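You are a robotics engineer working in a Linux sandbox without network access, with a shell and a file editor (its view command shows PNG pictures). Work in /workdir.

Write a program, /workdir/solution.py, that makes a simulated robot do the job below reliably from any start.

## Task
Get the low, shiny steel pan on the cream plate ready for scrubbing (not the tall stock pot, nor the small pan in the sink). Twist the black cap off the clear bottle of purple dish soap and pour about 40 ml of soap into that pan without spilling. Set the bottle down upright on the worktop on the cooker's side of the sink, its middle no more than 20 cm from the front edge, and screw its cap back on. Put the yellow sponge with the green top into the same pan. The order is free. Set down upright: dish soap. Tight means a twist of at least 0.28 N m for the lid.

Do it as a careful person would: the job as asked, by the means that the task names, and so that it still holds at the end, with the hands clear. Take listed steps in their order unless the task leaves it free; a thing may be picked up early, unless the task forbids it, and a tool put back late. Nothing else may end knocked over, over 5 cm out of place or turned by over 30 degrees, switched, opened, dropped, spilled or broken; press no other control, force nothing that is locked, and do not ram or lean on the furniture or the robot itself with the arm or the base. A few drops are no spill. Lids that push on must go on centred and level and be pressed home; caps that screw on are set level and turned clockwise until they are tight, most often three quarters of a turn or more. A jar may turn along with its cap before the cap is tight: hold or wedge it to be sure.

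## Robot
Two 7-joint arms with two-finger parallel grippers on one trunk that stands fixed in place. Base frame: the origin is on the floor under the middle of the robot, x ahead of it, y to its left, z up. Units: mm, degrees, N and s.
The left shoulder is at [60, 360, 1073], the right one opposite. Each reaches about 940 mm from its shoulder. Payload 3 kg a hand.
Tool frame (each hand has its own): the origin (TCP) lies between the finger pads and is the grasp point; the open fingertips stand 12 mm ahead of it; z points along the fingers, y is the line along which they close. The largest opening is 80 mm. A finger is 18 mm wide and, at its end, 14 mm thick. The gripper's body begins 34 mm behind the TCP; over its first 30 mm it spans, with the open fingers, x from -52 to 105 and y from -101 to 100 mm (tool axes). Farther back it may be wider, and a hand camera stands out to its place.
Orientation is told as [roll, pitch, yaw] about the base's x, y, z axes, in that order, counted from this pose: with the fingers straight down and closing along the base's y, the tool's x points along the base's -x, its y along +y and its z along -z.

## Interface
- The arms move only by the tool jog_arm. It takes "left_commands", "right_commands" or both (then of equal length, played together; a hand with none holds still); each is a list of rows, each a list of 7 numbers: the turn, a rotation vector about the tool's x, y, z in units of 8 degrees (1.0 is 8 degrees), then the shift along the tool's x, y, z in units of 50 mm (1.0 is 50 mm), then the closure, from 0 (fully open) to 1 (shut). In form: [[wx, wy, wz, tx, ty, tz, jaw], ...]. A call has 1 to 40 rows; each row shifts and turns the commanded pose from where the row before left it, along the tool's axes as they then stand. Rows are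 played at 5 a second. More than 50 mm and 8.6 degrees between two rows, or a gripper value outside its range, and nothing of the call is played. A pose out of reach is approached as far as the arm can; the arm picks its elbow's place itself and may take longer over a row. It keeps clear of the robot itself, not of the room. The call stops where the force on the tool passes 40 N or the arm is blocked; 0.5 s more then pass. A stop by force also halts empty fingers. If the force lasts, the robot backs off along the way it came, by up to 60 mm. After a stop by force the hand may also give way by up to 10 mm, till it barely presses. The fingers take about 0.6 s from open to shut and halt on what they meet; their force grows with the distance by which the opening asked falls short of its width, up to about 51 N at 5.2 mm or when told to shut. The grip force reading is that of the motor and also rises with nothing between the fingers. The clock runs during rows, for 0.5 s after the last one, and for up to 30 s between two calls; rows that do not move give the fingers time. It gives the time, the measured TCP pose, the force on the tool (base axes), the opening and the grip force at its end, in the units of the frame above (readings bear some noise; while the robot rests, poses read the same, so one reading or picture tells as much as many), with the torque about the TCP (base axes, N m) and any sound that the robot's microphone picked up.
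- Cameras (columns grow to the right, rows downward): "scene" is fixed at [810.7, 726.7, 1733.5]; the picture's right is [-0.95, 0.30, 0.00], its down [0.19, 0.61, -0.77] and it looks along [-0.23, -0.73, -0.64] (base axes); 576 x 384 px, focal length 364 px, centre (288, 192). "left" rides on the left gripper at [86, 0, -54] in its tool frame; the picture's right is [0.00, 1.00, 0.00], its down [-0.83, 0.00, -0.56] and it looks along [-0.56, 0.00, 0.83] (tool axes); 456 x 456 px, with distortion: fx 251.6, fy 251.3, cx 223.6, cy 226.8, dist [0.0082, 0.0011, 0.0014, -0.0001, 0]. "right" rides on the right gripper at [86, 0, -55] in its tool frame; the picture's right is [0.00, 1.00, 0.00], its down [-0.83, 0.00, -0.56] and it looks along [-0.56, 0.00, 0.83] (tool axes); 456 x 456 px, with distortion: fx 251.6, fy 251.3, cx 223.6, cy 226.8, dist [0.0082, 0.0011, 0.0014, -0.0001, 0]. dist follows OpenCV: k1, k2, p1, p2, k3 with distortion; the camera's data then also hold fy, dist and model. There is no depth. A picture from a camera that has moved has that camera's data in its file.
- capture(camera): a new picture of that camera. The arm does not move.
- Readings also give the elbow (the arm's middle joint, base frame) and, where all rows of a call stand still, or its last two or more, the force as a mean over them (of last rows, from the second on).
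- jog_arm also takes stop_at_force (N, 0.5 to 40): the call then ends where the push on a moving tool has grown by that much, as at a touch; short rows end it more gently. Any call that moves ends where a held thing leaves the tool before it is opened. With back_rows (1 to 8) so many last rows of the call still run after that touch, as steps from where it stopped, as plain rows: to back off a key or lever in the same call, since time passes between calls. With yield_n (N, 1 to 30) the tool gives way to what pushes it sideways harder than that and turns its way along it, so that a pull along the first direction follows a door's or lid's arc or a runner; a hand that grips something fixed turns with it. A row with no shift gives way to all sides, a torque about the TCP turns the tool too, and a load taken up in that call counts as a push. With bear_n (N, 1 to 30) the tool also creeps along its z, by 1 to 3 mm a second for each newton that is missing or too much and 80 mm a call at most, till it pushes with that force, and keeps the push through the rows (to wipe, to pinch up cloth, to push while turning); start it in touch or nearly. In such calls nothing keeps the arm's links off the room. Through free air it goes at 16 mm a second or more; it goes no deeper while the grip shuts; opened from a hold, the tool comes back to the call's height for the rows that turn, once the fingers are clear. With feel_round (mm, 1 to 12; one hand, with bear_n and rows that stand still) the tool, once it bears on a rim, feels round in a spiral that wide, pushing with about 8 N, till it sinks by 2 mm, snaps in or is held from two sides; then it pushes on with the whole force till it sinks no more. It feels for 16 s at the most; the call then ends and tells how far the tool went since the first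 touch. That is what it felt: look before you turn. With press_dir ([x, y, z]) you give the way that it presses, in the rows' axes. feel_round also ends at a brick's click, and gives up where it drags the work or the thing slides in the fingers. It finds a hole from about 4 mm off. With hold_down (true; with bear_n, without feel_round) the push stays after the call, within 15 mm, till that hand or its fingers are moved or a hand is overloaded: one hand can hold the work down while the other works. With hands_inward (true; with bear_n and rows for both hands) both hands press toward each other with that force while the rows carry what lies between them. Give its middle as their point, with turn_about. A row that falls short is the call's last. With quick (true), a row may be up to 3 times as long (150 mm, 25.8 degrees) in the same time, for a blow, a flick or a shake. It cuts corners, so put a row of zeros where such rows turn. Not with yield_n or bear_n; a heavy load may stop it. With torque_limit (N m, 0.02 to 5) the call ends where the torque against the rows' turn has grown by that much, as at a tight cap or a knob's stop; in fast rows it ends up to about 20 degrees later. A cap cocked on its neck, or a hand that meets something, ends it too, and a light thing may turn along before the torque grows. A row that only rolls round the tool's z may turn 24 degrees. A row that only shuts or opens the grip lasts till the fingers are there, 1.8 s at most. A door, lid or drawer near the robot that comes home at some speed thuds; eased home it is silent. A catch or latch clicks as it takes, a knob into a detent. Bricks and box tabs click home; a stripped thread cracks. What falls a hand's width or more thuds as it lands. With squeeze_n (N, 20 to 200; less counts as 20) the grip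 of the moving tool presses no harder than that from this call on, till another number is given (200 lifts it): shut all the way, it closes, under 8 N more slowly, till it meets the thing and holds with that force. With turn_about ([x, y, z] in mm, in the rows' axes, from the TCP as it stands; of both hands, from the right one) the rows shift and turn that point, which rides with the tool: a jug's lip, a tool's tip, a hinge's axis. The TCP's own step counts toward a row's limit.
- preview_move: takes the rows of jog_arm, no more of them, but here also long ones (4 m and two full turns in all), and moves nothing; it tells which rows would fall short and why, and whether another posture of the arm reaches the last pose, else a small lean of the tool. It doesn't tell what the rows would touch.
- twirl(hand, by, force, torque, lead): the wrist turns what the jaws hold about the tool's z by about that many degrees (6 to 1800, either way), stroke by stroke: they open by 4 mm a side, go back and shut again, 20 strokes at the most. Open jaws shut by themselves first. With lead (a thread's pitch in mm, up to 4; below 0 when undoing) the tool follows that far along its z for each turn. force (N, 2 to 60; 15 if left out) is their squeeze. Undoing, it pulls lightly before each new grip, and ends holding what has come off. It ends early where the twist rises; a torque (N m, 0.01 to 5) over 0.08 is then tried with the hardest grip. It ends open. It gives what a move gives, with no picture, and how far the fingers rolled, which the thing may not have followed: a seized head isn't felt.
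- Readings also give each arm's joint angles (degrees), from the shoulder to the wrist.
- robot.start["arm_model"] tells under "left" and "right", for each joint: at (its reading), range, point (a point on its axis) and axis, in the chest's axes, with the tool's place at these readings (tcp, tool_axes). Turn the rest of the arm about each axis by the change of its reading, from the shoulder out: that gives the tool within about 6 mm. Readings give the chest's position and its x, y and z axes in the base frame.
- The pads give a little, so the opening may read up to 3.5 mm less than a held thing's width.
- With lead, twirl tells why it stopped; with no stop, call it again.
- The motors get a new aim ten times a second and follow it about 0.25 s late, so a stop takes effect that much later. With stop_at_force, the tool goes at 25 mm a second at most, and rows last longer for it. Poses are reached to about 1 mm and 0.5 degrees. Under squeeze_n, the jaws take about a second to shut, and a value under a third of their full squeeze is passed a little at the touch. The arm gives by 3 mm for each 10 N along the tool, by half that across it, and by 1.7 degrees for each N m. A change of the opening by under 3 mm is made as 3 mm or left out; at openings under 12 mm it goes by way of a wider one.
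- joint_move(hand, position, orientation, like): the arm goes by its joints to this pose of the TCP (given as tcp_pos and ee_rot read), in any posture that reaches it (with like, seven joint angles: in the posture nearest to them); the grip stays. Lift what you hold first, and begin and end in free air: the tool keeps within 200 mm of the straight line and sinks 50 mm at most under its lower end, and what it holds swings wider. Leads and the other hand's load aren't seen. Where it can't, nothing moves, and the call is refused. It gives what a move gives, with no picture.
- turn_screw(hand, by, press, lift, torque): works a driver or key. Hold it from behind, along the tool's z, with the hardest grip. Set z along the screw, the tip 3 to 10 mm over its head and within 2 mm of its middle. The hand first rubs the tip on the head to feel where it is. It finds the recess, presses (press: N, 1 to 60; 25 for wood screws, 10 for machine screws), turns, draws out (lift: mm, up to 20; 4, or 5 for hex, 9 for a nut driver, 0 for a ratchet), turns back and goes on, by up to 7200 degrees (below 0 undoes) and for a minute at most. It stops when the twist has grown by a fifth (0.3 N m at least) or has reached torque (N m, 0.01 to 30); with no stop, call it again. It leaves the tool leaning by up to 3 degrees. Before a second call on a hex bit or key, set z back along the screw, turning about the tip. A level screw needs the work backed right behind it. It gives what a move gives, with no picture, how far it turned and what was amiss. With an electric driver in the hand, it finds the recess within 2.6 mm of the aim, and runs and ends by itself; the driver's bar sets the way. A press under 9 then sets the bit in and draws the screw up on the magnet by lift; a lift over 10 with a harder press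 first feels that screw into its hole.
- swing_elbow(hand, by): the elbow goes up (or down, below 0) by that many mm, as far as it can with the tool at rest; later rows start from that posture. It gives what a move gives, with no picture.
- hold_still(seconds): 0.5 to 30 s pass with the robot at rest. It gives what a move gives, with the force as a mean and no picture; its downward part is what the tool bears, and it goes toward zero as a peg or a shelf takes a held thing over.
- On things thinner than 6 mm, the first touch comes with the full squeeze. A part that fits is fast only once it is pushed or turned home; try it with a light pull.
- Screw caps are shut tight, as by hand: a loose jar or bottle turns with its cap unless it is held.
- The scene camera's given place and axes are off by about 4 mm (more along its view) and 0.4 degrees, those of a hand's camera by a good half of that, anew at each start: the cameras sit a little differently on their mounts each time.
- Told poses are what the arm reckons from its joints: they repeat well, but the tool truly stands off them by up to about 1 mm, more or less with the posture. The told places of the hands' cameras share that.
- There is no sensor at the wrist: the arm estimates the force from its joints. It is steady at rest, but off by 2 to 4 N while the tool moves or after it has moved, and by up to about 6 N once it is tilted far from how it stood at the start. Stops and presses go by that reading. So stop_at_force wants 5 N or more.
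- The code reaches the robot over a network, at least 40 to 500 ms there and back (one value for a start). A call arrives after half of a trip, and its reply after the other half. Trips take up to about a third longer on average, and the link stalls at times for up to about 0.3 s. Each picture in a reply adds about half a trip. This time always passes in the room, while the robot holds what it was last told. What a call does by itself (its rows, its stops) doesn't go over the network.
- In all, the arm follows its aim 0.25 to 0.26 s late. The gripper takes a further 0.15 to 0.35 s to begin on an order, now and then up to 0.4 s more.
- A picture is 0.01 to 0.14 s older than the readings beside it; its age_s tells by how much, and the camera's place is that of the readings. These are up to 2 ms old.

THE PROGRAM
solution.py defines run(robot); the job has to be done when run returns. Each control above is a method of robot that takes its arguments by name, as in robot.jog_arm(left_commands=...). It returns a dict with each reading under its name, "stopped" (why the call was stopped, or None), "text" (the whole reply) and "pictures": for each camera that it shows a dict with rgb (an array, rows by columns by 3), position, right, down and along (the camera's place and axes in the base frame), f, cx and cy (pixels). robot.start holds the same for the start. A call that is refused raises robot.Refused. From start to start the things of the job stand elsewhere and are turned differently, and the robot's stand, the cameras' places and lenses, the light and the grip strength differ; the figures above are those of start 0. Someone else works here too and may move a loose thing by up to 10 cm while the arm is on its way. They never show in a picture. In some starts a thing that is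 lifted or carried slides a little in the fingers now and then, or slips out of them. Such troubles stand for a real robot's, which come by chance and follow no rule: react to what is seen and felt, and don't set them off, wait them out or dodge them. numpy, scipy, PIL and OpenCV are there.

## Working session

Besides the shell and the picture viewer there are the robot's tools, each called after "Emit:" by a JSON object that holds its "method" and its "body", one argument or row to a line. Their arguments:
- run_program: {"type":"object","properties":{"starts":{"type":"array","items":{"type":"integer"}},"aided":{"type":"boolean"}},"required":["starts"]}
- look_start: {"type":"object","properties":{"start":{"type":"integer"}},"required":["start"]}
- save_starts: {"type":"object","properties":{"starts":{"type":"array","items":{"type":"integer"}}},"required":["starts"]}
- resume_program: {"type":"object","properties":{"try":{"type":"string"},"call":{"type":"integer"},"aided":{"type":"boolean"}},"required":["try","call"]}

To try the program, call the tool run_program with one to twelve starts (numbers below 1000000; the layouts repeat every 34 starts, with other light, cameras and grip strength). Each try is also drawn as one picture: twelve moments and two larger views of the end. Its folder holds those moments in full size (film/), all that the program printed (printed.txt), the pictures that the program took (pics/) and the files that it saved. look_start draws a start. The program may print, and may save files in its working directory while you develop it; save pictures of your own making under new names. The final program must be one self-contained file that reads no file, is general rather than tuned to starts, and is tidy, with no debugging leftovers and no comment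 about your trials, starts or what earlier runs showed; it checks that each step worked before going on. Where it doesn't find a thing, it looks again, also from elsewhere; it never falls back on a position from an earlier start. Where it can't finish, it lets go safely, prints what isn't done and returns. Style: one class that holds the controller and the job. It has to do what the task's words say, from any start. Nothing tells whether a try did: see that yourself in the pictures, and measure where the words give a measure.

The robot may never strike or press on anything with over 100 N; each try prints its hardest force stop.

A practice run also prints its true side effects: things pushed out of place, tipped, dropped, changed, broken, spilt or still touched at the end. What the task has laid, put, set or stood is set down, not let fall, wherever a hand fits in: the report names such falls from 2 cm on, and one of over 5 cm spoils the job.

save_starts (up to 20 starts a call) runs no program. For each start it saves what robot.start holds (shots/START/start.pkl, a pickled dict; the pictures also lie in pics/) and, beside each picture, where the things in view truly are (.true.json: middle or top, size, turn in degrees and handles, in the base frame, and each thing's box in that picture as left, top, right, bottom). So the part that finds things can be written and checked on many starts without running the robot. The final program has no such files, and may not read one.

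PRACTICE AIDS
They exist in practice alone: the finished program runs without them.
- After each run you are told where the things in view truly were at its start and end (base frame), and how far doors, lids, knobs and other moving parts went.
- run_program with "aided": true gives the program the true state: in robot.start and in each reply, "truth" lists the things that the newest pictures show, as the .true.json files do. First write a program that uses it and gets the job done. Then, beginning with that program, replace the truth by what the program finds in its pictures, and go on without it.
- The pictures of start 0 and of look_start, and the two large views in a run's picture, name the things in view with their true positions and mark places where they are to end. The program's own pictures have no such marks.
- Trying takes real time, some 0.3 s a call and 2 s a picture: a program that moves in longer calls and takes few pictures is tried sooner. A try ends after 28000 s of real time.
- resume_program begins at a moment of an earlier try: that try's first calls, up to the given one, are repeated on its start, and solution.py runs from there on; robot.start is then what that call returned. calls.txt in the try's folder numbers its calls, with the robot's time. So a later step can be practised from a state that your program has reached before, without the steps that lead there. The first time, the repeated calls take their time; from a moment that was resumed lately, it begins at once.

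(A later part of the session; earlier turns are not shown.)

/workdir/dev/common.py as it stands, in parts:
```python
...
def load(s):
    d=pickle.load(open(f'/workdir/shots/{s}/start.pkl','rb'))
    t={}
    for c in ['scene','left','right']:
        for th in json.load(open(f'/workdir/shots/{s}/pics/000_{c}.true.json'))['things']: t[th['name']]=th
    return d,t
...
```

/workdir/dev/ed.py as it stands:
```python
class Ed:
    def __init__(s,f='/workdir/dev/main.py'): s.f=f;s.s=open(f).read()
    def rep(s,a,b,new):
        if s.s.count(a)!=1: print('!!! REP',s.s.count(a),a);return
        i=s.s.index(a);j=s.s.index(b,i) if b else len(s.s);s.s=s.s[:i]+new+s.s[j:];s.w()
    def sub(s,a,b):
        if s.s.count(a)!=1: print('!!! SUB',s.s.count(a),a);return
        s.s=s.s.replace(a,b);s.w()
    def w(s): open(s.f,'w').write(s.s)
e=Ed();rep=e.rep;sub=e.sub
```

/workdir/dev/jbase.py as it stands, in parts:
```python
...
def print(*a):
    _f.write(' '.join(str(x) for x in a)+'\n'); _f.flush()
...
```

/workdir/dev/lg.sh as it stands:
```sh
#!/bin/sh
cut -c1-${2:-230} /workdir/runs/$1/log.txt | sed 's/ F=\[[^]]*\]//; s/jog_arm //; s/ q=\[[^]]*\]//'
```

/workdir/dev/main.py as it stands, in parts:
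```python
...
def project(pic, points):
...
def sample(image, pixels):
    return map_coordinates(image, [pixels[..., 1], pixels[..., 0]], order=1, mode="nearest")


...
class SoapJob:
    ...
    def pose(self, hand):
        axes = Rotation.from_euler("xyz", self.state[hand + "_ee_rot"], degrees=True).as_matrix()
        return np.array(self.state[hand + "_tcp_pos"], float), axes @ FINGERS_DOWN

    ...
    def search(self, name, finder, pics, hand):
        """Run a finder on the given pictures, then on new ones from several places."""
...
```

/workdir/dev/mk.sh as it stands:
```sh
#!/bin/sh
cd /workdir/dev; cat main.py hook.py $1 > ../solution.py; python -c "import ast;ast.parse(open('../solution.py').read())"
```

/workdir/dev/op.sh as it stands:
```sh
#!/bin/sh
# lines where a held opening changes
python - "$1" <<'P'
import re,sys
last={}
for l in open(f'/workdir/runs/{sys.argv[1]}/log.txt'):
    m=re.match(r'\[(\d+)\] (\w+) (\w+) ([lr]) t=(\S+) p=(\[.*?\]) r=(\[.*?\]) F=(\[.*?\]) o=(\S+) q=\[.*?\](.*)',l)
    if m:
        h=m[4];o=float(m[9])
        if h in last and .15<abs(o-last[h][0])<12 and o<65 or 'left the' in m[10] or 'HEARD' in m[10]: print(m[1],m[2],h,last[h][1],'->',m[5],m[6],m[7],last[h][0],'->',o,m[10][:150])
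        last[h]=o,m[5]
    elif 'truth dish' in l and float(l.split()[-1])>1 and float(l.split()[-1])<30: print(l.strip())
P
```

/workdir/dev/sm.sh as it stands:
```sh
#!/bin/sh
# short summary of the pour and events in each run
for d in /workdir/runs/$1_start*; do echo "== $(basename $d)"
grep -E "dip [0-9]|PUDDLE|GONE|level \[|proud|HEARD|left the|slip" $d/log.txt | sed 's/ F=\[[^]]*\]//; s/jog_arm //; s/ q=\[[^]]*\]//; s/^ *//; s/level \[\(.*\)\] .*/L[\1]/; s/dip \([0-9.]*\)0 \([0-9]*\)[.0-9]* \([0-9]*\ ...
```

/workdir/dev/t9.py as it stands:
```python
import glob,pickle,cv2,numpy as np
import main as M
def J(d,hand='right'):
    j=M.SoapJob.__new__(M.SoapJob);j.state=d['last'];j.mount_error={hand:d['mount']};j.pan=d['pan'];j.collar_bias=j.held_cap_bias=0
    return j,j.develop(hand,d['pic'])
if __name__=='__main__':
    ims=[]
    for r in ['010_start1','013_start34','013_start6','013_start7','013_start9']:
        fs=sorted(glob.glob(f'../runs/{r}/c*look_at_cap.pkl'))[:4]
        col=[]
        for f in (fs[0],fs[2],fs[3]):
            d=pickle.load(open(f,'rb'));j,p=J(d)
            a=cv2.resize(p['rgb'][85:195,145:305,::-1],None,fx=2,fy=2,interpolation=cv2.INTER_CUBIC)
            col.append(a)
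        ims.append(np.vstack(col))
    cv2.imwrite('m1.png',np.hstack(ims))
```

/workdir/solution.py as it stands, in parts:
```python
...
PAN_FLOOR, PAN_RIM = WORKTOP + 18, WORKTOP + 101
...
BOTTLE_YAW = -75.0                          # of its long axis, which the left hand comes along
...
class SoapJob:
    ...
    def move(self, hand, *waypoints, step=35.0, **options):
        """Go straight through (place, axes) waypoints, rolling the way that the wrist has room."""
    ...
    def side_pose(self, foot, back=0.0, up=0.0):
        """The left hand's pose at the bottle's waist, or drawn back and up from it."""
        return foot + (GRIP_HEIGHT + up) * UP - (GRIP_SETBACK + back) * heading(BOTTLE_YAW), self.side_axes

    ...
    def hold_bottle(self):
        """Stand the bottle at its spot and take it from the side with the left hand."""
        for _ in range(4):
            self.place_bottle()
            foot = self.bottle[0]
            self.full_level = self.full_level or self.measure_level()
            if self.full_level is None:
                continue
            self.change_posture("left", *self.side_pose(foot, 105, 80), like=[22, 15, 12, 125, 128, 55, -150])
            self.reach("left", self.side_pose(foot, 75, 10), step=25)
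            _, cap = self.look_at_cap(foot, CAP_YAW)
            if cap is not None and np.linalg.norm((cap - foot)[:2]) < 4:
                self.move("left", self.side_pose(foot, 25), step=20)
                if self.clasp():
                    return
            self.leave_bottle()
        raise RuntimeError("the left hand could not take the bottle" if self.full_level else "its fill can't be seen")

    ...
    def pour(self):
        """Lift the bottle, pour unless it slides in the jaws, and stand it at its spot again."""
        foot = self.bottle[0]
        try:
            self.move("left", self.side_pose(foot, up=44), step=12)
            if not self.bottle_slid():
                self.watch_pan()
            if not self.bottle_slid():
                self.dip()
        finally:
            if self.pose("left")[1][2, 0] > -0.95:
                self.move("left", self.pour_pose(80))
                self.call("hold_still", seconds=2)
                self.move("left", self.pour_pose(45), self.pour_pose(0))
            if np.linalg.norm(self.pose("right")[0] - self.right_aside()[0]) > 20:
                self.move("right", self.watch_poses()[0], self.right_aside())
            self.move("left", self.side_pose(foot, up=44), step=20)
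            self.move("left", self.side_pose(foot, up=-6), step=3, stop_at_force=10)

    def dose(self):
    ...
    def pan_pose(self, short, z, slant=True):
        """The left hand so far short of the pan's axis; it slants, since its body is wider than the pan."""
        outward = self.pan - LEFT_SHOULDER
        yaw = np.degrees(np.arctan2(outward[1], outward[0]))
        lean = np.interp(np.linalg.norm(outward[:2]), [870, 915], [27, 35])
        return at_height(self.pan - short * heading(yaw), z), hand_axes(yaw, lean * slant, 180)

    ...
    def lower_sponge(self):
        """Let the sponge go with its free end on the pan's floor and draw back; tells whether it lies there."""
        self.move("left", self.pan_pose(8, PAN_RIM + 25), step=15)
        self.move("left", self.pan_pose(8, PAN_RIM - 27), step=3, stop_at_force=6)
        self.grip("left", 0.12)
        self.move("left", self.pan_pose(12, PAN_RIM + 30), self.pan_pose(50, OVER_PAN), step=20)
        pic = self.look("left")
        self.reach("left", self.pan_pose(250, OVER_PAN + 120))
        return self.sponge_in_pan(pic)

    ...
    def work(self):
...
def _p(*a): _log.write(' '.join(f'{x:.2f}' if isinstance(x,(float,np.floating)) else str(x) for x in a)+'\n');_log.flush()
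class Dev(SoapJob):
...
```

Emit:
{"method": "run_program", "body": {
  "starts": [26,28,29,30,31,32,33,35],
  "aided": true
}}

```text
start 26: the program ran to its end; ended at 257 s after 119 calls; force stops 0; side effects: none; picture: runs/021_start26/film.png
truly, at the start (base frame, mm): dish soap bottle middle [630.0, -180.0, 1051.0], turned -90.0 degrees; steel pan middle [845.0, 37.0, 956.0], turned -90.0 degrees; sink bench top [610.0, 80.0, 900.0], turned -90.0 degrees; sponge middle [574.0, 49.0, 916.0]; lid middle [630.0, -180.0, 1189.0], turned -90.0 degrees
truly, at the end (base frame, mm): dish soap bottle middle [588.0, -191.0, 1051.0], turned -72.0 degrees; steel pan middle [845.0, 37.0, 956.0], turned -90.0 degrees; sink bench top [610.0, 80.0, 900.0], turned -90.0 degrees; sponge middle [829.0, 43.0, 930.0]; lid middle [588.0, -191.0, 1190.0], turned -155.0 degrees; spoon middle [675.0, -10.0, 904.0], turned -70.0 degrees; stock pot middle [860.0, 328.0, 1047.0], turned -46.0 degrees; dinner plate middle [843.0, 34.0, 912.0], turned -90.0 degrees; dinner plate middle [845.0, 302.0, 919.0], turned -90.0 degrees; dinner plate middle [845.0, 302.0, 912.0], turned -90.0 degrees
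truly, parts that move: cold tap turns from 0 (shut) to 90 (open) degrees: 0 at the start, 0 to 0 on the way, 0 at the end
Poured 38 ml.
t 256.6 calls 119 pics 29

start 28: the program ran to its end; ended at 276 s after 134 calls; force stops 0; side effects: none; picture: runs/021_start28/film.png
truly, at the start (base frame, mm): dish soap bottle middle [571.0, -267.0, 1051.0], turned -120.0 degrees; steel pan middle [795.0, -13.0, 956.0], turned -90.0 degrees; sink bench top [560.0, 30.0, 900.0], turned -90.0 degrees; sponge middle [501.0, 182.0, 916.0]; lid middle [571.0, -267.0, 1189.0], turned -120.0 degrees
truly, at the end (base frame, mm): dish soap bottle middle [535.0, -235.0, 1051.0], turned -74.0 degrees; steel pan middle [795.0, -13.0, 956.0], turned -90.0 degrees; sink bench top [560.0, 30.0, 900.0], turned -90.0 degrees; sponge middle [787.0, -10.0, 931.0]; lid middle [535.0, -235.0, 1190.0], turned -156.0 degrees; stock pot middle [810.0, 278.0, 1047.0], turned -46.0 degrees; spoon middle [625.0, -60.0, 904.0], turned -70.0 degrees; dinner plate middle [793.0, -16.0, 912.0], turned -90.0 degrees; dinner plate middle [795.0, 252.0, 919.0], turned -90.0 degrees; dinner plate middle [795.0, 252.0, 912.0], turned -90.0 degrees
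truly, parts that move: cold tap turns from 0 (shut) to 90 (open) degrees: 0 at the start, 0 to 0 on the way, 0 at the end
Poured 40 ml.
t 276.2 calls 134 pics 36

start 29: the program ran to its end; ended at 338 s after 139 calls; force stops 0; side effects: sponge was let fall 2 cm into its place; picture: runs/021_start29/film.png
truly, at the start (base frame, mm): dish soap bottle middle [680.0, -180.0, 1051.0], turned -90.0 degrees; steel pan middle [895.0, 37.0, 956.0], turned -90.0 degrees; sink bench top [660.0, 80.0, 900.0], turned -90.0 degrees; sponge middle [609.0, 338.0, 916.0]; lid middle [680.0, -180.0, 1189.0], turned -90.0 degrees
truly, at the end (base frame, mm): dish soap bottle middle [637.0, -188.0, 1051.0], turned -75.0 degrees; steel pan middle [895.0, 37.0, 956.0], turned -90.0 degrees; sink bench top [660.0, 80.0, 900.0], turned -90.0 degrees; sponge middle [893.0, 38.0, 931.0]; lid middle [637.0, -188.0, 1190.0], turned -161.0 degrees; spoon middle [725.0, -10.0, 904.0], turned -70.0 degrees; stock pot middle [910.0, 328.0, 1047.0], turned -46.0 degrees; dinner plate middle [893.0, 34.0, 912.0], turned -90.0 degrees; dinner plate middle [895.0, 302.0, 919.0], turned -90.0 degrees; dinner plate middle [895.0, 302.0, 912.0], turned -90.0 degrees
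truly, parts that move: cold tap turns from 0 (shut) to 90 (open) degrees: 0 at the start, 0 to 0 on the way, 0 at the end; tap spout turns from -70 (shut) to 70 (open) degrees: 22 at the start, 22 to 22 on the way, 22 at the end; sink window lock turns from 0 (shut) to 90 (open) degrees: 0 at the start, 0 to 0 on the way, 0 at the end
Poured 36 ml.
t 337.7 calls 139 pics 32

start 30: the program ran to its end; ended at 329 s after 143 calls; force stops 0; side effects: none; picture: runs/021_start30/film.png
truly, at the start (base frame, mm): dish soap bottle middle [621.0, -264.0, 1051.0], turned 66.0 degrees; steel pan middle [845.0, -13.0, 956.0], turned -90.0 degrees; sink bench top [610.0, 30.0, 900.0], turned -90.0 degrees; sponge middle [542.0, 174.0, 916.0]; lid middle [621.0, -264.0, 1189.0], turned 66.0 degrees
truly, at the end (base frame, mm): dish soap bottle middle [580.0, -233.0, 1051.0], turned 106.0 degrees; steel pan middle [845.0, -13.0, 956.0], turned -90.0 degrees; sink bench top [610.0, 30.0, 900.0], turned -90.0 degrees; sponge middle [826.0, -7.0, 930.0]; lid middle [580.0, -233.0, 1190.0], turned 21.0 degrees; stock pot middle [860.0, 278.0, 1047.0], turned -46.0 degrees; spoon middle [675.0, -60.0, 904.0], turned -70.0 degrees; dinner plate middle [843.0, -16.0, 912.0], turned -90.0 degrees; dinner plate middle [845.0, 252.0, 919.0], turned -90.0 degrees; dinner plate middle [845.0, 252.0, 912.0], turned -90.0 degrees
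truly, parts that move: cold tap turns from 0 (shut) to 90 (open) degrees: 0 at the start, 0 to 0 on the way, 0 at the end; tap spout turns from -70 (shut) to 70 (open) degrees: 22 at the start, 22 to 22 on the way, 22 at the end
Poured 41 ml.
t 328.5 calls 143 pics 34

start 31: the program ran to its end; ended at 254 s after 117 calls; force stops 0; side effects: none; picture: runs/021_start31/film.png
truly, at the start (base frame, mm): dish soap bottle middle [680.0, -130.0, 1051.0], turned -90.0 degrees; steel pan middle [895.0, 87.0, 956.0], turned -90.0 degrees; sink bench top [660.0, 130.0, 900.0], turned -90.0 degrees; sponge middle [620.0, 232.0, 916.0]; lid middle [680.0, -130.0, 1189.0], turned -90.0 degrees
truly, at the end (base frame, mm): dish soap bottle middle [641.0, -138.0, 1051.0], turned -74.0 degrees; steel pan middle [895.0, 87.0, 956.0], turned -90.0 degrees; sink bench top [660.0, 130.0, 900.0], turned -90.0 degrees; sponge middle [879.0, 92.0, 930.0]; lid middle [641.0, -138.0, 1190.0], turned -160.0 degrees; spoon middle [725.0, 40.0, 904.0], turned -70.0 degrees; stock pot middle [910.0, 378.0, 1047.0], turned -46.0 degrees; dinner plate middle [893.0, 84.0, 912.0], turned -90.0 degrees; dinner plate middle [895.0, 352.0, 919.0], turned -90.0 degrees; dinner plate middle [895.0, 352.0, 912.0], turned -90.0 degrees
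truly, parts that move: cold tap turns from 0 (shut) to 90 (open) degrees: 0 at the start, 0 to 0 on the way, 0 at the end
Poured 37 ml.
t 253.7 calls 117 pics 29

start 32: the program ran to its end; ended at 298 s after 119 calls; force stops 0; side effects: sponge was let fall 2 cm into its place; picture: runs/021_start32/film.png
truly, at the start (base frame, mm): dish soap bottle middle [630.0, -180.0, 1051.0], turned -90.0 degrees; steel pan middle [845.0, 37.0, 956.0], turned -90.0 degrees; sink bench top [610.0, 80.0, 900.0], turned -90.0 degrees; sponge middle [564.0, 195.0, 916.0]; lid middle [630.0, -180.0, 1189.0], turned -90.0 degrees
truly, at the end (base frame, mm): dish soap bottle middle [583.0, -189.0, 1051.0], turned -72.0 degrees; steel pan middle [845.0, 37.0, 956.0], turned -90.0 degrees; sink bench top [610.0, 80.0, 900.0], turned -90.0 degrees; sponge middle [838.0, 42.0, 931.0]; lid middle [583.0, -189.0, 1190.0], turned -157.0 degrees; spoon middle [675.0, -10.0, 904.0], turned -70.0 degrees; stock pot middle [860.0, 328.0, 1047.0], turned -46.0 degrees; dinner plate middle [843.0, 34.0, 912.0], turned -90.0 degrees; dinner plate middle [845.0, 302.0, 919.0], turned -90.0 degrees; dinner plate middle [845.0, 302.0, 912.0], turned -90.0 degrees
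truly, parts that move: cold tap turns from 0 (shut) to 90 (open) degrees: 0 at the start, 0 to 0 on the way, 0 at the end; tap spout turns from -70 (shut) to 70 (open) degrees: 22 at the start, 22 to 22 on the way, 22 at the end; sink window lock turns from 0 (shut) to 90 (open) degrees: 0 at the start, 0 to 0 on the way, 0 at the end
Poured 40 ml.
t 298.2 calls 119 pics 29

start 33: the program ran to its end; ended at 252 s after 117 calls; force stops 0; side effects: sponge was let fall 2 cm into its place; picture: runs/021_start33/film.png
truly, at the start (base frame, mm): dish soap bottle middle [630.0, -230.0, 1051.0], turned -90.0 degrees; steel pan middle [845.0, -13.0, 956.0], turned -90.0 degrees; sink bench top [610.0, 30.0, 900.0], turned -90.0 degrees; sponge middle [545.0, 163.0, 916.0]; lid middle [630.0, -230.0, 1189.0], turned -90.0 degrees
truly, at the end (base frame, mm): dish soap bottle middle [588.0, -235.0, 1051.0], turned -78.0 degrees; steel pan middle [845.0, -13.0, 956.0], turned -90.0 degrees; sink bench top [610.0, 30.0, 900.0], turned -90.0 degrees; sponge middle [838.0, -7.0, 931.0]; lid middle [588.0, -235.0, 1190.0], turned -164.0 degrees; stock pot middle [860.0, 278.0, 1047.0], turned -46.0 degrees; spoon middle [675.0, -60.0, 904.0], turned -70.0 degrees; dinner plate middle [843.0, -16.0, 912.0], turned -90.0 degrees; dinner plate middle [845.0, 252.0, 919.0], turned -90.0 degrees; dinner plate middle [845.0, 252.0, 912.0], turned -90.0 degrees
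truly, parts that move: cold tap turns from 0 (shut) to 90 (open) degrees: 0 at the start, 0 to 0 on the way, 0 at the end; tap spout turns from -70 (shut) to 70 (open) degrees: 22 at the start, 22 to 22 on the way, 22 at the end; sink window lock turns from 0 (shut) to 90 (open) degrees: 0 at the start, 0 to 0 on the way, 0 at the end
Poured 36 ml.
t 252.0 calls 117 pics 29

start 35: the program ran to its end; ended at 280 s after 120 calls; force stops 0; side effects: none; picture: runs/021_start35/film.png
truly, at the start (base frame, mm): dish soap bottle middle [622.0, -126.0, 1051.0], turned 69.0 degrees; steel pan middle [845.0, 87.0, 956.0], turned -90.0 degrees; sink bench top [610.0, 130.0, 900.0], turned -90.0 degrees; sponge middle [563.0, 147.0, 916.0]; lid middle [622.0, -126.0, 1189.0], turned 69.0 degrees
truly, at the end (base frame, mm): dish soap bottle middle [587.0, -136.0, 1051.0], turned 105.0 degrees; steel pan middle [845.0, 87.0, 956.0], turned -90.0 degrees; sink bench top [610.0, 130.0, 900.0], turned -90.0 degrees; sponge middle [826.0, 94.0, 930.0]; lid middle [587.0, -136.0, 1190.0], turned 20.0 degrees; spoon middle [675.0, 40.0, 904.0], turned -70.0 degrees; stock pot middle [860.0, 378.0, 1047.0], turned -46.0 degrees; dinner plate middle [843.0, 84.0, 912.0], turned -90.0 degrees; dinner plate middle [845.0, 352.0, 919.0], turned -90.0 degrees; dinner plate middle [845.0, 352.0, 912.0], turned -90.0 degrees
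truly, parts that move: cold tap turns from 0 (shut) to 90 (open) degrees: 0 at the start, 0 to 0 on the way, 0 at the end
Poured 37 ml.
t 279.9 calls 120 pics 30
```

```bash
cd /workdir/dev; ./sm.sh 021 | sed 's/[0-9]\.[0-9]:[0-9]*([0-9]*) //g' | cut -c1-420; for d in ../runs/021_*; do echo "$(basename $d) $(grep 'lower_sponge jog' $d/log.txt | sed -n 2p | sed 's/ q=\[[^]]*\]//' | cut -c28-190)"; done; ./lg.sh 021_start26 200 | sed -n 14,26p
```

```text
== 021_start26
L[-2.15 0.81 42.87] L[-3.41 0.57 34.37] PUDDLE 37.60 GONE 38.47 proud [-1.41 2.77 3.2 ] 
== 021_start28
L[-1.2 -3.09 57.31] L[-3.28 -2.96 48.39] PUDDLE 35.77 GONE 40.40 proud [-0.16 -0.12 3.17] 
== 021_start29
L[ 0.13 -2.43 52.17] L[ 0.09 -2.43 52.11] PUDDLE 0.00 L[ 0.09 -2.72 44.21] PUDDLE 36.83 GONE 36.07 proud [-2.11 -0.24 5.38] 
== 021_start30
L[-0.74 -2.81 44.8 ] L[-1.26 -2.77 37.21] PUDDLE 34.96 GONE 34.38 L[-1.54 -2.82 35.76] PUDDLE 39.09 GONE 40.96 proud [ 4.33 -0.43 3.6 ] 
== 021_start31
L[-0.65 -1.42 53.7 ] L[-0.06 -1.57 45.56] PUDDLE 38.95 GONE 36.83 proud [-0.35 0.56 3.1 ] 
== 021_start32
L[-2.17 -0.36 45.17] L[-1.48 -1.06 36.4 ] PUDDLE 37.97 GONE 39.69 proud [-0.21 0.52 3.98] 
== 021_start33
L[ 0.07 -4. 50.32] L[ 0.37 -4.19 42.36] PUDDLE 34.36 GONE 36.03 proud [ 0.01 -0.21 3.2 ] 
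== 021_start35
L[-0.45 -2.02 42.5 ] L[-0.95 -2.15 34.4 ] PUDDLE 34.78 GONE 36.68 proud [ 0.1 -0.54 4.5 ] 
021_start26 l t=251.5 p=[840.7, 38.9, 978.7] r=[-0.5, 27.1, 157.6] F=[0.1, -1.9, 0.4] o=42.9 !! stopped in row 18 (left hand): the force on the tool changed by as much as was 
021_start28 l t=270.7 p=[789.0, -10.5, 978.4] r=[-0.5, 26.7, 152.7] F=[0.6, -4.3, 3.0] o=42.7 !! stopped in row 17 (left hand): the force on the tool changed by as much as was
021_start29 l t=330.9 p=[893.0, 38.3, 982.8] r=[-0.5, 32.7, 158.5] F=[1.5, -3.8, 3.1] o=40.8 !! stopped in row 18 (left hand): the force on the tool changed by as much as was 
021_start30 l t=323.0 p=[833.0, -11.5, 975.9] r=[-0.6, 26.8, 154.3] F=[1.1, -0.6, 1.7] o=42.9 !! stopped in row 18 (left hand): the force on the tool changed by as much as was
021_start31 l t=247.0 p=[890.9, 86.3, 977.0] r=[-0.6, 29.1, 161.4] F=[2.1, -1.2, 6.5] o=43.2  
021_start32 l t=291.4 p=[840.1, 39.0, 978.8] r=[-0.7, 26.8, 157.2] F=[1.1, 0.0, 2.2] o=43.0 !! stopped in row 18 (left hand): the force on the tool changed by as much as was a
021_start33 l t=246.5 p=[843.0, -10.7, 979.5] r=[-0.7, 27.7, 154.0] F=[-1.8, -3.1, 2.9] o=43.2 !! stopped in row 18 (left hand): the force on the tool changed by as much as wa
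021_start35 l t=273.9 p=[843.9, 87.5, 976.6] r=[-0.5, 26.8, 160.6] F=[-0.3, -1.2, -0.1] o=42.9 !! stopped in row 18 (left hand): the force on the tool changed by as much as wa
[4] look_at_cap r t=8.8 p=[631.6, -182.4, 1231.3] r=[0.0, -0.1, -4.8] o=80.0  
[5] look_at_cap capture right #2
       cap [ 631.76 -181.92 1189.01] 0.60
       mount [ 631.43 -182.97   -0.24    1.08   -0.85] [ 0.   -0.   -0.85 -0.    0.    0.85]
[6] place_bottle r t=10.2 p=[631.6, -182.4, 1231.4] r=[0.0, -0.1, -4.8] o=80.0  
[7] place_bottle r t=12.4 p=[631.1, -183.2, 1187.8] r=[0.0, -0.1, -4.3] o=80.0  
[8] place_bottle r t=13.8 p=[631.1, -183.1, 1188.0] r=[0.0, -0.2, -4.3] o=33.0  
[9] place_bottle r t=15.3 p=[589.3, -187.8, 1204.7] r=[0.3, 0.1, 14.7] o=33.0  
[10] place_bottle r t=16.7 p=[588.9, -187.0, 1188.8] r=[-0.2, 0.3, 15.2] o=33.0  
[11] place_bottle r t=18.0 p=[589.1, -187.1, 1189.3] r=[-0.2, 0.2, 15.2] o=79.7  
[12] place_bottle r t=19.0 p=[588.8, -187.2, 1230.4] r=[-0.2, 0.2, 15.2] o=79.7  
[13] look_at_cap r t=21.3 p=[588.7, -187.0, 1231.5] r=[-0.2, -0.1, 75.4] o=79.7  
[14] look_at_cap capture right #3
```

```bash
cd /workdir/dev; for r in 020_start26 021_start26 021_start29 021_start30 021_start32 020_start24; do echo "== $r"; ./op.sh $r | cut -c1-170; done; sed -n 8,11p ../runs/020_start26/calls.txt | cut -c1-300; ls ../runs/020_start26 | head -8;  ls ../runs/020_start26/film
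```

```text
== 020_start26
9 place_bottle r 14.5 -> 16.0 [588.7, -187.0, 1205.0] [0.0, -0.2, 15.1] 33.0 -> 26.6   
10 place_bottle r 16.0 -> 16.8 [588.6, -187.2, 1195.5] [0.0, 0.0, 15.1] 26.6 -> 0.0  !! stopped in row 3 (right hand): the held thing left the tool; the commanded pose is
80 pick_sponge l 114.0 -> 116.3 [574.6, 85.8, 995.8] [0.2, -11.9, -90.0] 43.2 -> 42.9   
== 021_start26
33 sight_neck r 83.0 -> 88.8 [588.0, -190.3, 1236.2] [0.2, -0.1, 15.3] 33.0 -> 32.6   
36 pour l 45.4 -> 92.3 [584.5, -176.0, 1091.9] [6.8, -90.0, -81.6] 59.5 -> 59.2   
69 dip l 135.1 -> 138.8 [685.3, 16.5, 1075.0] [-90.0, -4.4, 15.0] 59.2 -> 58.9   
110 pick_sponge l 237.9 -> 239.5 [573.9, 86.0, 995.5] [0.3, -11.8, -89.9] 43.2 -> 42.9   
== 021_start29
36 pour l 51.5 -> 101.3 [629.3, -169.8, 1091.8] [37.5, -89.7, -112.5] 59.1 -> 58.8   
40 dip l 103.7 -> 114.0 [739.1, 14.1, 1075.9] [-90.2, -6.2, 15.0] 58.8 -> 57.3   
truth dish soap bottle [635.0, -190.0, 1052.0] -75.00 2
87 dip l 198.3 -> 202.8 [739.1, 14.6, 1076.0] [-90.3, -5.8, 15.1] 59.1 -> 58.8   
115 screw_on r 262.6 -> 291.6 [638.3, -187.3, 1192.2] [0.0, -0.2, -14.6] 51.9 -> 51.3  !! the twist at the wrist rose to the torque asked for 
130 pick_sponge l 317.3 -> 319.0 [633.9, 358.1, 996.3] [0.3, -12.2, -140.8] 41.1 -> 40.8   
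== 021_start30
134 pick_sponge l 306.5 -> 308.1 [509.1, 174.1, 996.4] [-0.1, -11.8, 3.8] 43.1 -> 42.9   
== 021_start32
95 screw_on r 220.2 -> 248.3 [584.1, -189.9, 1191.4] [-0.4, 0.6, -36.3] 51.9 -> 51.0  !! the twist at the wrist rose to the torque asked for 
== 020_start24
8 14.5 s jog_arm
9 16.0 s jog_arm
10 16.8 s jog_arm
11 18.2 s jog_arm
c001_right_look_at_cap.pkl
c002_right_look_at_cap.pkl
c003_right_look_at_cap.pkl
c004_right_sight_bottle.pkl
c005_right_look_at_cap.pkl
c006_right_look_at_cap.pkl
c007_right_look_at_cap.pkl
c008_right_look_at_cap.pkl
00_0s.png
01_13s.png
02_23s.png
03_35s.png
04_49s.png
05_60s.png
06_72s.png
07_84s.png
08_96s.png
09_110s.png
10_123s.png
11_134s.png
```

```bash
cd /workdir/dev; python - <<'E'
from ed import *
sub("self.pan_pose(8, PAN_RIM - 27), step=3","self.pan_pose(8, PAN_RIM - 22), step=3")
sub('''        foot = self.bottle[0]
        try:
            self.move("left", self.side_pose(foot, up=44), step=12)
''','''        try:
            self.move("left", self.side_pose(self.bottle[0], up=44), step=12)
''')
sub('''            self.move("left", self.side_pose(foot, up=44), step=20)
            self.move("left", self.side_pose(foot, up=-6), step=3, stop_at_force=10)
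''','''            self.move("left", self.side_pose(self.spot, up=44), step=20)
            self.move("left", self.side_pose(self.spot, up=-6), step=3, stop_at_force=10)
            self.bottle = self.spot, BOTTLE_YAW
''')
E
cat > x4.py <<'E'
class Dev2(Dev):
    def survey(s):
        Dev.survey(s)
        k=int(s.robot.start['left_tcp_pos'][0]*10)%4
        a=[np.array(v,float) for v in([-70,-70,0],[0,100,0],[70,70,0],[90,-40,0])]
        s.bottle=(s.bottle[0]+a[k],s.bottle[1]+30)
        s.sponge=(s.sponge[0]+[a[0],-a[2]*[1,-1,1]*[1,.3,1],a[3],a[0]*[1,0,0]][k],s.sponge[1]+40)
        s.pan=s.pan+[a[0]*[1,-1,1],a[0],-a[1]*.6,a[1]*.6][k];s.off=[a[0],a[0]*[1,0,0],-a[1],a[0]*[.5,1,1]][k]
        print('offsets',k)
    def lay_sponge(s):
        s.pan=s.pan+s.off;Dev.lay_sponge(s)
def run(robot):
    job=Dev2(robot)
    try: job.work()
    except Exception as e:
        _p(_tb.format_exc());print('FAILED',repr(e)[:300])
E
sh mk.sh x4.py; grep -c Dev2 ../solution.py
```

```text
2
```

Emit:
{"method": "run_program", "body": {
  "starts": [36,37,38,39],
  "aided": true
}}

```text
start 36: the program ran to its end; ended at 339 s after 158 calls; force stops 0; side effects: sponge was let fall 2 cm into its place; picture: runs/022_start36/film.png
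truly, at the start (base frame, mm): dish soap bottle middle [663.0, -253.0, 1051.0], turned 52.0 degrees; steel pan middle [895.0, -13.0, 956.0], turned -90.0 degrees; sink bench top [660.0, 30.0, 900.0], turned -90.0 degrees; sponge middle [588.0, 119.0, 916.0]; lid middle [663.0, -253.0, 1189.0], turned 52.0 degrees
truly, at the end (base frame, mm): dish soap bottle middle [636.0, -234.0, 1051.0], turned 104.0 degrees; steel pan middle [895.0, -13.0, 956.0], turned -90.0 degrees; sink bench top [660.0, 30.0, 900.0], turned -90.0 degrees; sponge middle [891.0, -15.0, 931.0]; lid middle [636.0, -234.0, 1190.0], turned 23.0 degrees; spoon middle [725.0, -60.0, 904.0], turned -70.0 degrees; stock pot middle [910.0, 278.0, 1047.0], turned -46.0 degrees; dinner plate middle [893.0, -16.0, 912.0], turned -90.0 degrees; dinner plate middle [895.0, 252.0, 919.0], turned -90.0 degrees; dinner plate middle [895.0, 252.0, 912.0], turned -90.0 degrees
truly, parts that move: cold tap turns from 0 (shut) to 90 (open) degrees: 0 at the start, 0 to 0 on the way, 0 at the end
offsets 1
Poured 47 ml.

start 37: the program ran to its end; ended at 308 s after 138 calls; force stops 0; side effects: none; picture: runs/022_start37/film.png
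truly, at the start (base frame, mm): dish soap bottle middle [661.0, -173.0, 1051.0], turned -101.0 degrees; steel pan middle [895.0, 37.0, 956.0], turned -90.0 degrees; sink bench top [660.0, 80.0, 900.0], turned -90.0 degrees; sponge middle [601.0, 45.0, 916.0]; lid middle [661.0, -173.0, 1189.0], turned -101.0 degrees
truly, at the end (base frame, mm): dish soap bottle middle [633.0, -185.0, 1051.0], turned -75.0 degrees; steel pan middle [895.0, 37.0, 956.0], turned -90.0 degrees; sink bench top [660.0, 80.0, 900.0], turned -90.0 degrees; sponge middle [884.0, 40.0, 931.0]; lid middle [633.0, -185.0, 1190.0], turned -163.0 degrees; spoon middle [725.0, -10.0, 904.0], turned -70.0 degrees; stock pot middle [910.0, 328.0, 1047.0], turned -46.0 degrees; dinner plate middle [893.0, 34.0, 912.0], turned -90.0 degrees; dinner plate middle [895.0, 302.0, 919.0], turned -90.0 degrees; dinner plate middle [895.0, 302.0, 912.0], turned -90.0 degrees
truly, parts that move: cold tap turns from 0 (shut) to 90 (open) degrees: 0 at the start, 0 to 0 on the way, 0 at the end; tap spout turns from -70 (shut) to 70 (open) degrees: 22 at the start, 22 to 22 on the way, 22 at the end; sink window lock turns from 0 (shut) to 90 (open) degrees: 0 at the start, 0 to 0 on the way, 0 at the end
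offsets 0
Poured 38 ml.

start 38: the program ran to its end; ended at 296 s after 129 calls; force stops 0; side effects: sponge was dropped, not set down; sponge was let fall 13 cm into its place; picture: runs/022_start38/film.png
truly, at the start (base frame, mm): dish soap bottle middle [614.0, -132.0, 1051.0], turned -1.0 degrees; steel pan middle [845.0, 87.0, 956.0], turned -90.0 degrees; sink bench top [610.0, 130.0, 900.0], turned -90.0 degrees; sponge middle [547.0, 396.0, 916.0]; lid middle [614.0, -132.0, 1189.0], turned -1.0 degrees
truly, at the end (base frame, mm): dish soap bottle middle [586.0, -133.0, 1051.0], turned -73.0 degrees; steel pan middle [845.0, 87.0, 956.0], turned -90.0 degrees; sink bench top [610.0, 130.0, 900.0], turned -90.0 degrees; sponge middle [822.0, 53.0, 929.0]; lid middle [586.0, -133.0, 1190.0], turned -155.0 degrees; agate pebble middle [1054.0, -222.0, 1225.0], turned -81.0 degrees; dinner plate middle [843.0, 84.0, 912.0], turned -90.0 degrees; mug middle [941.0, -141.0, 953.0], turned -18.0 degrees; spoon middle [675.0, 40.0, 904.0], turned -70.0 degrees; spoon middle [778.0, -100.0, 904.0], turned -28.0 degrees; sink window lock middle [1106.0, -229.0, 1295.0], turned to 0.0 degrees (shut 0.0, open 90.0); stock pot middle [860.0, 378.0, 1047.0], turned -46.0 degrees
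truly, parts that move: cold tap turns from 0 (shut) to 90 (open) degrees: 0 at the start, 0 to 0 on the way, 0 at the end; sink window lock turns from 0 (shut) to 90 (open) degrees: 0 at the start, 0 to 0 on the way, 0 at the end; tap spout turns from -70 (shut) to 70 (open) degrees: 22 at the start, 22 to 22 on the way, 22 at the end
offsets 3
Poured 41 ml.

start 39: the program ran to its end; ended at 7 s after 4 calls; force stops 0; side effects: none; picture: runs/022_start39/film.png
truly, at the start (base frame, mm): dish soap bottle middle [630.0, -180.0, 1051.0], turned -90.0 degrees; steel pan middle [845.0, 37.0, 956.0], turned -90.0 degrees; sink bench top [610.0, 80.0, 900.0], turned -90.0 degrees; sponge middle [546.0, 152.0, 916.0]; lid middle [630.0, -180.0, 1189.0], turned -90.0 degrees
truly, at the end (base frame, mm): dish soap bottle middle [630.0, -180.0, 1051.0], turned -90.0 degrees; steel pan middle [845.0, 37.0, 956.0], turned -90.0 degrees; sink bench top [610.0, 80.0, 900.0], turned -90.0 degrees; sponge middle [546.0, 152.0, 916.0]; lid middle [630.0, -180.0, 1189.0], turned -90.0 degrees; spoon middle [675.0, -10.0, 904.0], turned -70.0 degrees; spoon middle [778.0, -150.0, 904.0], turned -28.0 degrees; agate pebble middle [1054.0, -272.0, 1225.0], turned -81.0 degrees; mug middle [941.0, -191.0, 953.0], turned -18.0 degrees; dinner plate middle [843.0, 34.0, 912.0], turned -90.0 degrees; sink window lock middle [1106.0, -279.0, 1295.0], turned to 0.0 degrees (shut 0.0, open 90.0)
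truly, parts that move: sink window lock turns from 0 (shut) to 90 (open) degrees: 0 at the start, 0 to 0 on the way, 0 at the end
offsets 2
Not done: placing the bottle and pouring (the right hand did not arrive (out of reach)).
Not done: clearing the hands, and the sponge (the right hand did not arrive (out of reach)).
```

```bash
cd /workdir/dev; ./lg.sh 022_start38 230 | sed -n '/lay_sponge/,$p' | grep -v "truth [dl]"; cat ../runs/022_start39/log.txt | cut -c1-250; ./sm.sh 022 | head -2 | cut -c1-600
```

```text
[113] lay_sponge joint_move l t=271.8 p=[475.1, 456.4, 1129.7] r=[0.1, -0.1, -29.9] o=79.6  
[114] pick_sponge l t=275.1 p=[480.0, 427.2, 992.6] r=[-0.3, -11.9, -98.9] o=79.6  
[115] pick_sponge capture left #30
       sponge [(23.593580932617186, (545.8760986328125, 397.1416320800781), 41.18592834472656)]
[116] pick_sponge l t=278.1 p=[569.5, 418.7, 992.8] r=[0.2, -11.8, -138.8] o=79.6  
[117] pick_sponge capture left #31
       sponge [(23.07801498413086, (547.318603515625, 395.7787780761719), 41.18592834472656)]
[118] pick_sponge l t=279.5 p=[571.1, 416.6, 965.0] r=[0.0, -12.3, -138.6] o=79.6  
[119] pick_sponge l t=281.8 p=[571.1, 416.5, 926.2] r=[0.1, -12.0, -139.1] o=79.6  
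[120] pick_sponge l t=283.1 p=[571.7, 416.6, 926.8] r=[0.1, -12.0, -139.1] o=42.6  
[121] pick_sponge l t=284.9 p=[571.4, 416.2, 996.0] r=[0.1, -12.0, -139.1] o=42.5  
[122] pick_sponge capture left #32
          truth sponge [547.0, 395.0, 983.0] None None
       holds 0.86
[123] carry_sponge l t=290.2 p=[802.2, 19.6, 1090.6] r=[-0.1, 27.1, 155.3] o=42.5  
[124] carry_sponge capture left #33
          truth sponge [787.0, 28.0, 1060.0] None None
       holds 0.19
[125] lay_sponge l t=292.0 p=[802.2, 19.8, 1090.5] r=[-0.1, 27.1, 155.3] o=80.0  
       sponge []
[126] search l t=294.1 p=[801.8, 20.4, 1251.2] r=[-0.2, 27.2, 155.4] o=80.0  
[127] search capture left #34
          truth sponge [822.0, 53.0, 929.0] None None
       sponge [(76.84152770996094, (825.4147338867188, 28.268325805664062), 141.34019470214844)]
[128] search l t=295.4 p=[801.7, 20.2, 1251.9] r=[-0.2, 27.2, 155.4] o=80.0  
[129] search capture left #35
       sponge [(5.4349220275878904, (820.1220092773438, 51.902435302734375), 141.34019470214844)]
       pan 844.00 36.00 0.40
       edges 488.00 0.11 -270.00 0.09
       sponge [(11.732890930175781, (541.615478515625, 150.076904296875), 168.69007110595703), (12.237352905273436, (547.4615478515625, 150.3076934814453), 168.69007110595703)]
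       soap [ 631.22 -180.72   86.05   49.81] 0.41
[1] survey jog_arm l t=2.9 p=[429.6, 280.7, 1330.6] r=[-0.1, 0.0, -0.1] F=[2.2, 0.5, 3.2] o=80.1 q=[ 16 -28  -3 108  -1 100  13]  
[2] look_at_cap jog_arm r t=5.5 p=[693.3, -112.5, 1276.1] r=[0.4, 0.1, -33.0] F=[0.2, 0.4, 1.1] o=80.1 q=[ 18  42  11  24  -8 114  56]  
[3] let_go jog_arm r t=6.3 p=[693.8, -112.9, 1274.1] r=[0.1, 0.2, -33.0] F=[0.5, 1.3, 0.7] o=80.1 q=[ 18  42  11  25  -8 113  56]  
[4] let_go jog_arm r t=7.2 p=[692.7, -113.7, 1276.1] r=[0.2, 0.2, -33.0] F=[0.3, 1.2, 0.8] o=80.1 q=[ 18  42  11  25  -8 113  56]  
== 022_start36
L[-0.69 -3.16 49.87] 1.0:0(0) 1.5:0(0) 2.0:0(0) 2.5:2(2) 2.8:4(4) 3.1:9(4) 3.4:14(10) 3.7:19(10) 4.0:25(10) 4.3:30(12) 4.6:35(13) L[-0.22 -3.05 43.12] PUDDLE 35.57 GONE 30.57 4.6:30(12) 4.9:35(28) 5.2:41(35) L[-0.34 -2.89 39.53] PUDDLE 41.04 GONE 46.84 proud [-0.07 2.43 3.27] 
```

```bash
cd /workdir/dev; cat > t27.py <<'E'
from t9 import *
import sys
fs=sorted(glob.glob(f'../runs/022_start36/c*_dip.pkl'))[4:14]
ims=[pickle.load(open(f,'rb'))['pic']['rgb'][30:280,40:290,::-1] for f in fs]
ex=[cv2.resize(pickle.load(open(glob.glob(f'../runs/022_start38/c{k:03d}*.pkl')[0],'rb'))['pic']['rgb'][...,::-1],(250,250),interpolation=cv2.INTER_AREA) for k in(32,33)]
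cv2.imwrite('m1.png',np.vstack([np.hstack(ims[:5]+ex[:1]),np.hstack(ims[5:]+ex[1:])]))
d=pickle.load(open(glob.glob(f'../runs/022_start38/c033*.pkl')[0],'rb'));j,p=J(d,'left');pl,ax=j.pose('left')
px=M.project(p,[pl+ax@[13,0,z] for z in range(4,29,4)]);print(M.sample(p['yellow'],px).round(2),p['rgb'][int(px[3,1]),int(px[3,0])])
E
python t27.py; for d in ../runs/019_* ../runs/02[01]_*; do python - $d <<'P'
import re,sys,numpy as np
t=open(sys.argv[1]+'/log.txt').read()
s=re.findall(r'sponge \[\([0-9.]+, \(([-0-9.]+), ([-0-9.]+)\)',t);b=re.search(r'soap \[ *([-0-9.]+) +([-0-9.]+)',t);c=re.search(r' cap \[ *([-0-9.]+) +([-0-9.]+)',t)
f=lambda a,b:int(np.linalg.norm(np.array(a,float)-np.array(b,float)))
print(f(s[0],s[1]),f(b.groups(),c.groups()),end=' | ')
P
done
```

```text
[-0.12  0.41  0.4   0.41  0.42  0.4   0.41] [254 235 140]
0 3 | 6 4 | 9 2 | 3 4 | 1 0 | 0 2 | 8 2 | 0 3 | 1 5 | 15 2 | 4 1 | 5 5 | 4 2 | 4 4 | 3 3 | 6 2 | 4 2 | 1 1 | 5 6 | 13 6 | 
```

View /workdir/dev/m1.png

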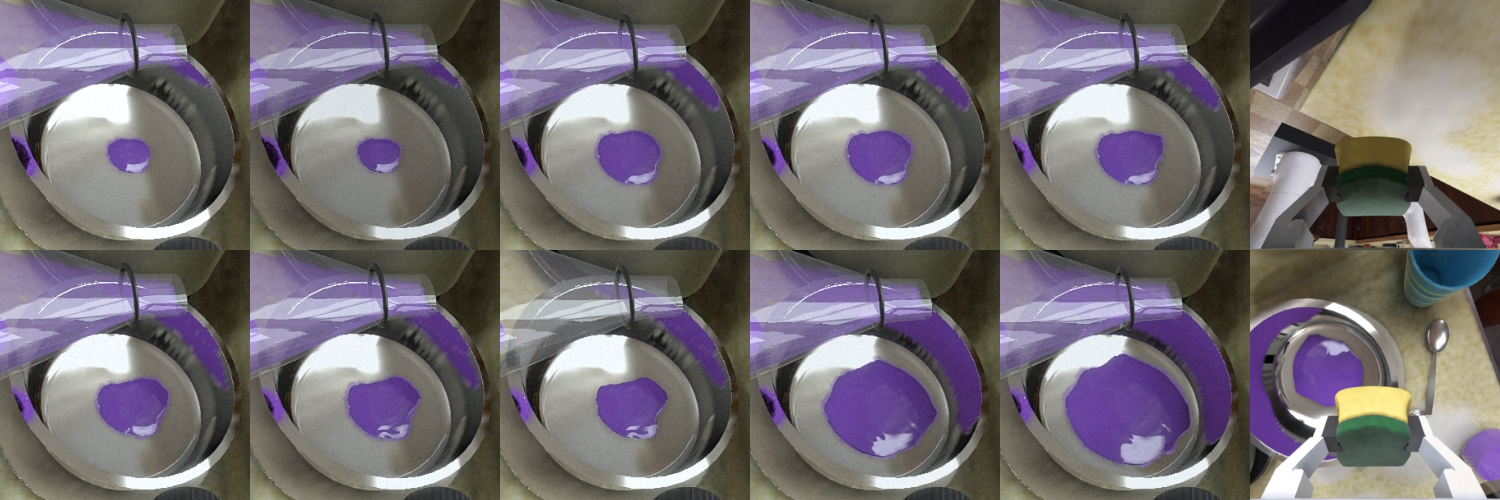

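```bash
cd /workdir/dev; cat > t28.py <<'E'
import glob,re,numpy as np,sys
R=[]
for d in sorted(x for g in sys.argv[1:] for x in glob.glob(f'../runs/{g}_*')):
    full=None;seq=[];start=0;old=d.split('/')[-1][:3]=='019'
    for l in open(d+'/log.txt'):
        w=l.replace('[',' ').replace(']',' ').split()
        if w[0]=='level' and full is None: full=float(w[3])
        if w[0]=='dip': seq.append((float(w[1]),float(w[2] if old else w[3])))
        if w[0]=='GONE':
            g=float(w[1])
            if old:
                if start==0 and seq:
                    A=[0]+[np.interp(a,[0,33,46],[0,33,38]) for _,a in seq];R.append((d[8:],full,0,list(zip([t for t,_ in seq]+[9],A)),g))
            elif len(seq)>1: R.append((d[8:],full,start,seq,g))
            start=max(g,0);seq=[]
def est(full,p,seq,a,b,c):
    for i,(t,A) in enumerate(seq):
        p=max(p,A*c)
        if i<len(seq)-1 and (p>4 or t>4.5): p+=full*(a+b*p/100)
    return p
from scipy.optimize import least_squares
for x0,free in(([.105,0,1],[]),([.105,0,1],[0]),([.09,.05,1],[0,1])):
    def res(v):
        x=np.array(x0,float);x[free]=v;return np.array([est(f,s,q,*x)-g for _,f,s,q,g in R])
    v=least_squares(res,np.array(x0)[free]).x if free else []
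    r=res(v);first=np.array([s==0 for _,_,s,_,_ in R]);print(np.round(v,3),'first',r[first].mean().round(1),r[first].std().round(1),r[first].round(0),'top',r[~first].round(1))
E
python t28.py 019 020 021 022
```

```text
[] first 0.3 2.8 [-2. -1.  3.  2. -1.  4.  2. -0.  3. -2.  6. -1. -5.  1.  1.  2. -2. -2.
 -2.  5. -1. -4.] top [ 1.6  0.2  2.4 -1.4 -1.9 -5.8]
[0.104] first -0.0 2.8 [-2. -2.  2.  2. -1.  3.  2. -1.  3. -2.  6. -1. -5.  0.  0.  2. -2. -2.
 -2.  5. -2. -4.] top [ 1.5  0.1  2.2 -1.5 -1.9 -5.9]
[0.076 0.128] first -0.6 2.5 [-0. -2.  3.  0.  0.  6. -0. -2.  2. -3.  3. -2. -6. -1. -2. -0. -2. -2.
 -3.  2. -1. -5.] top [ 2.9  1.   3.9 -0.2 -1.2 -4.5]
```

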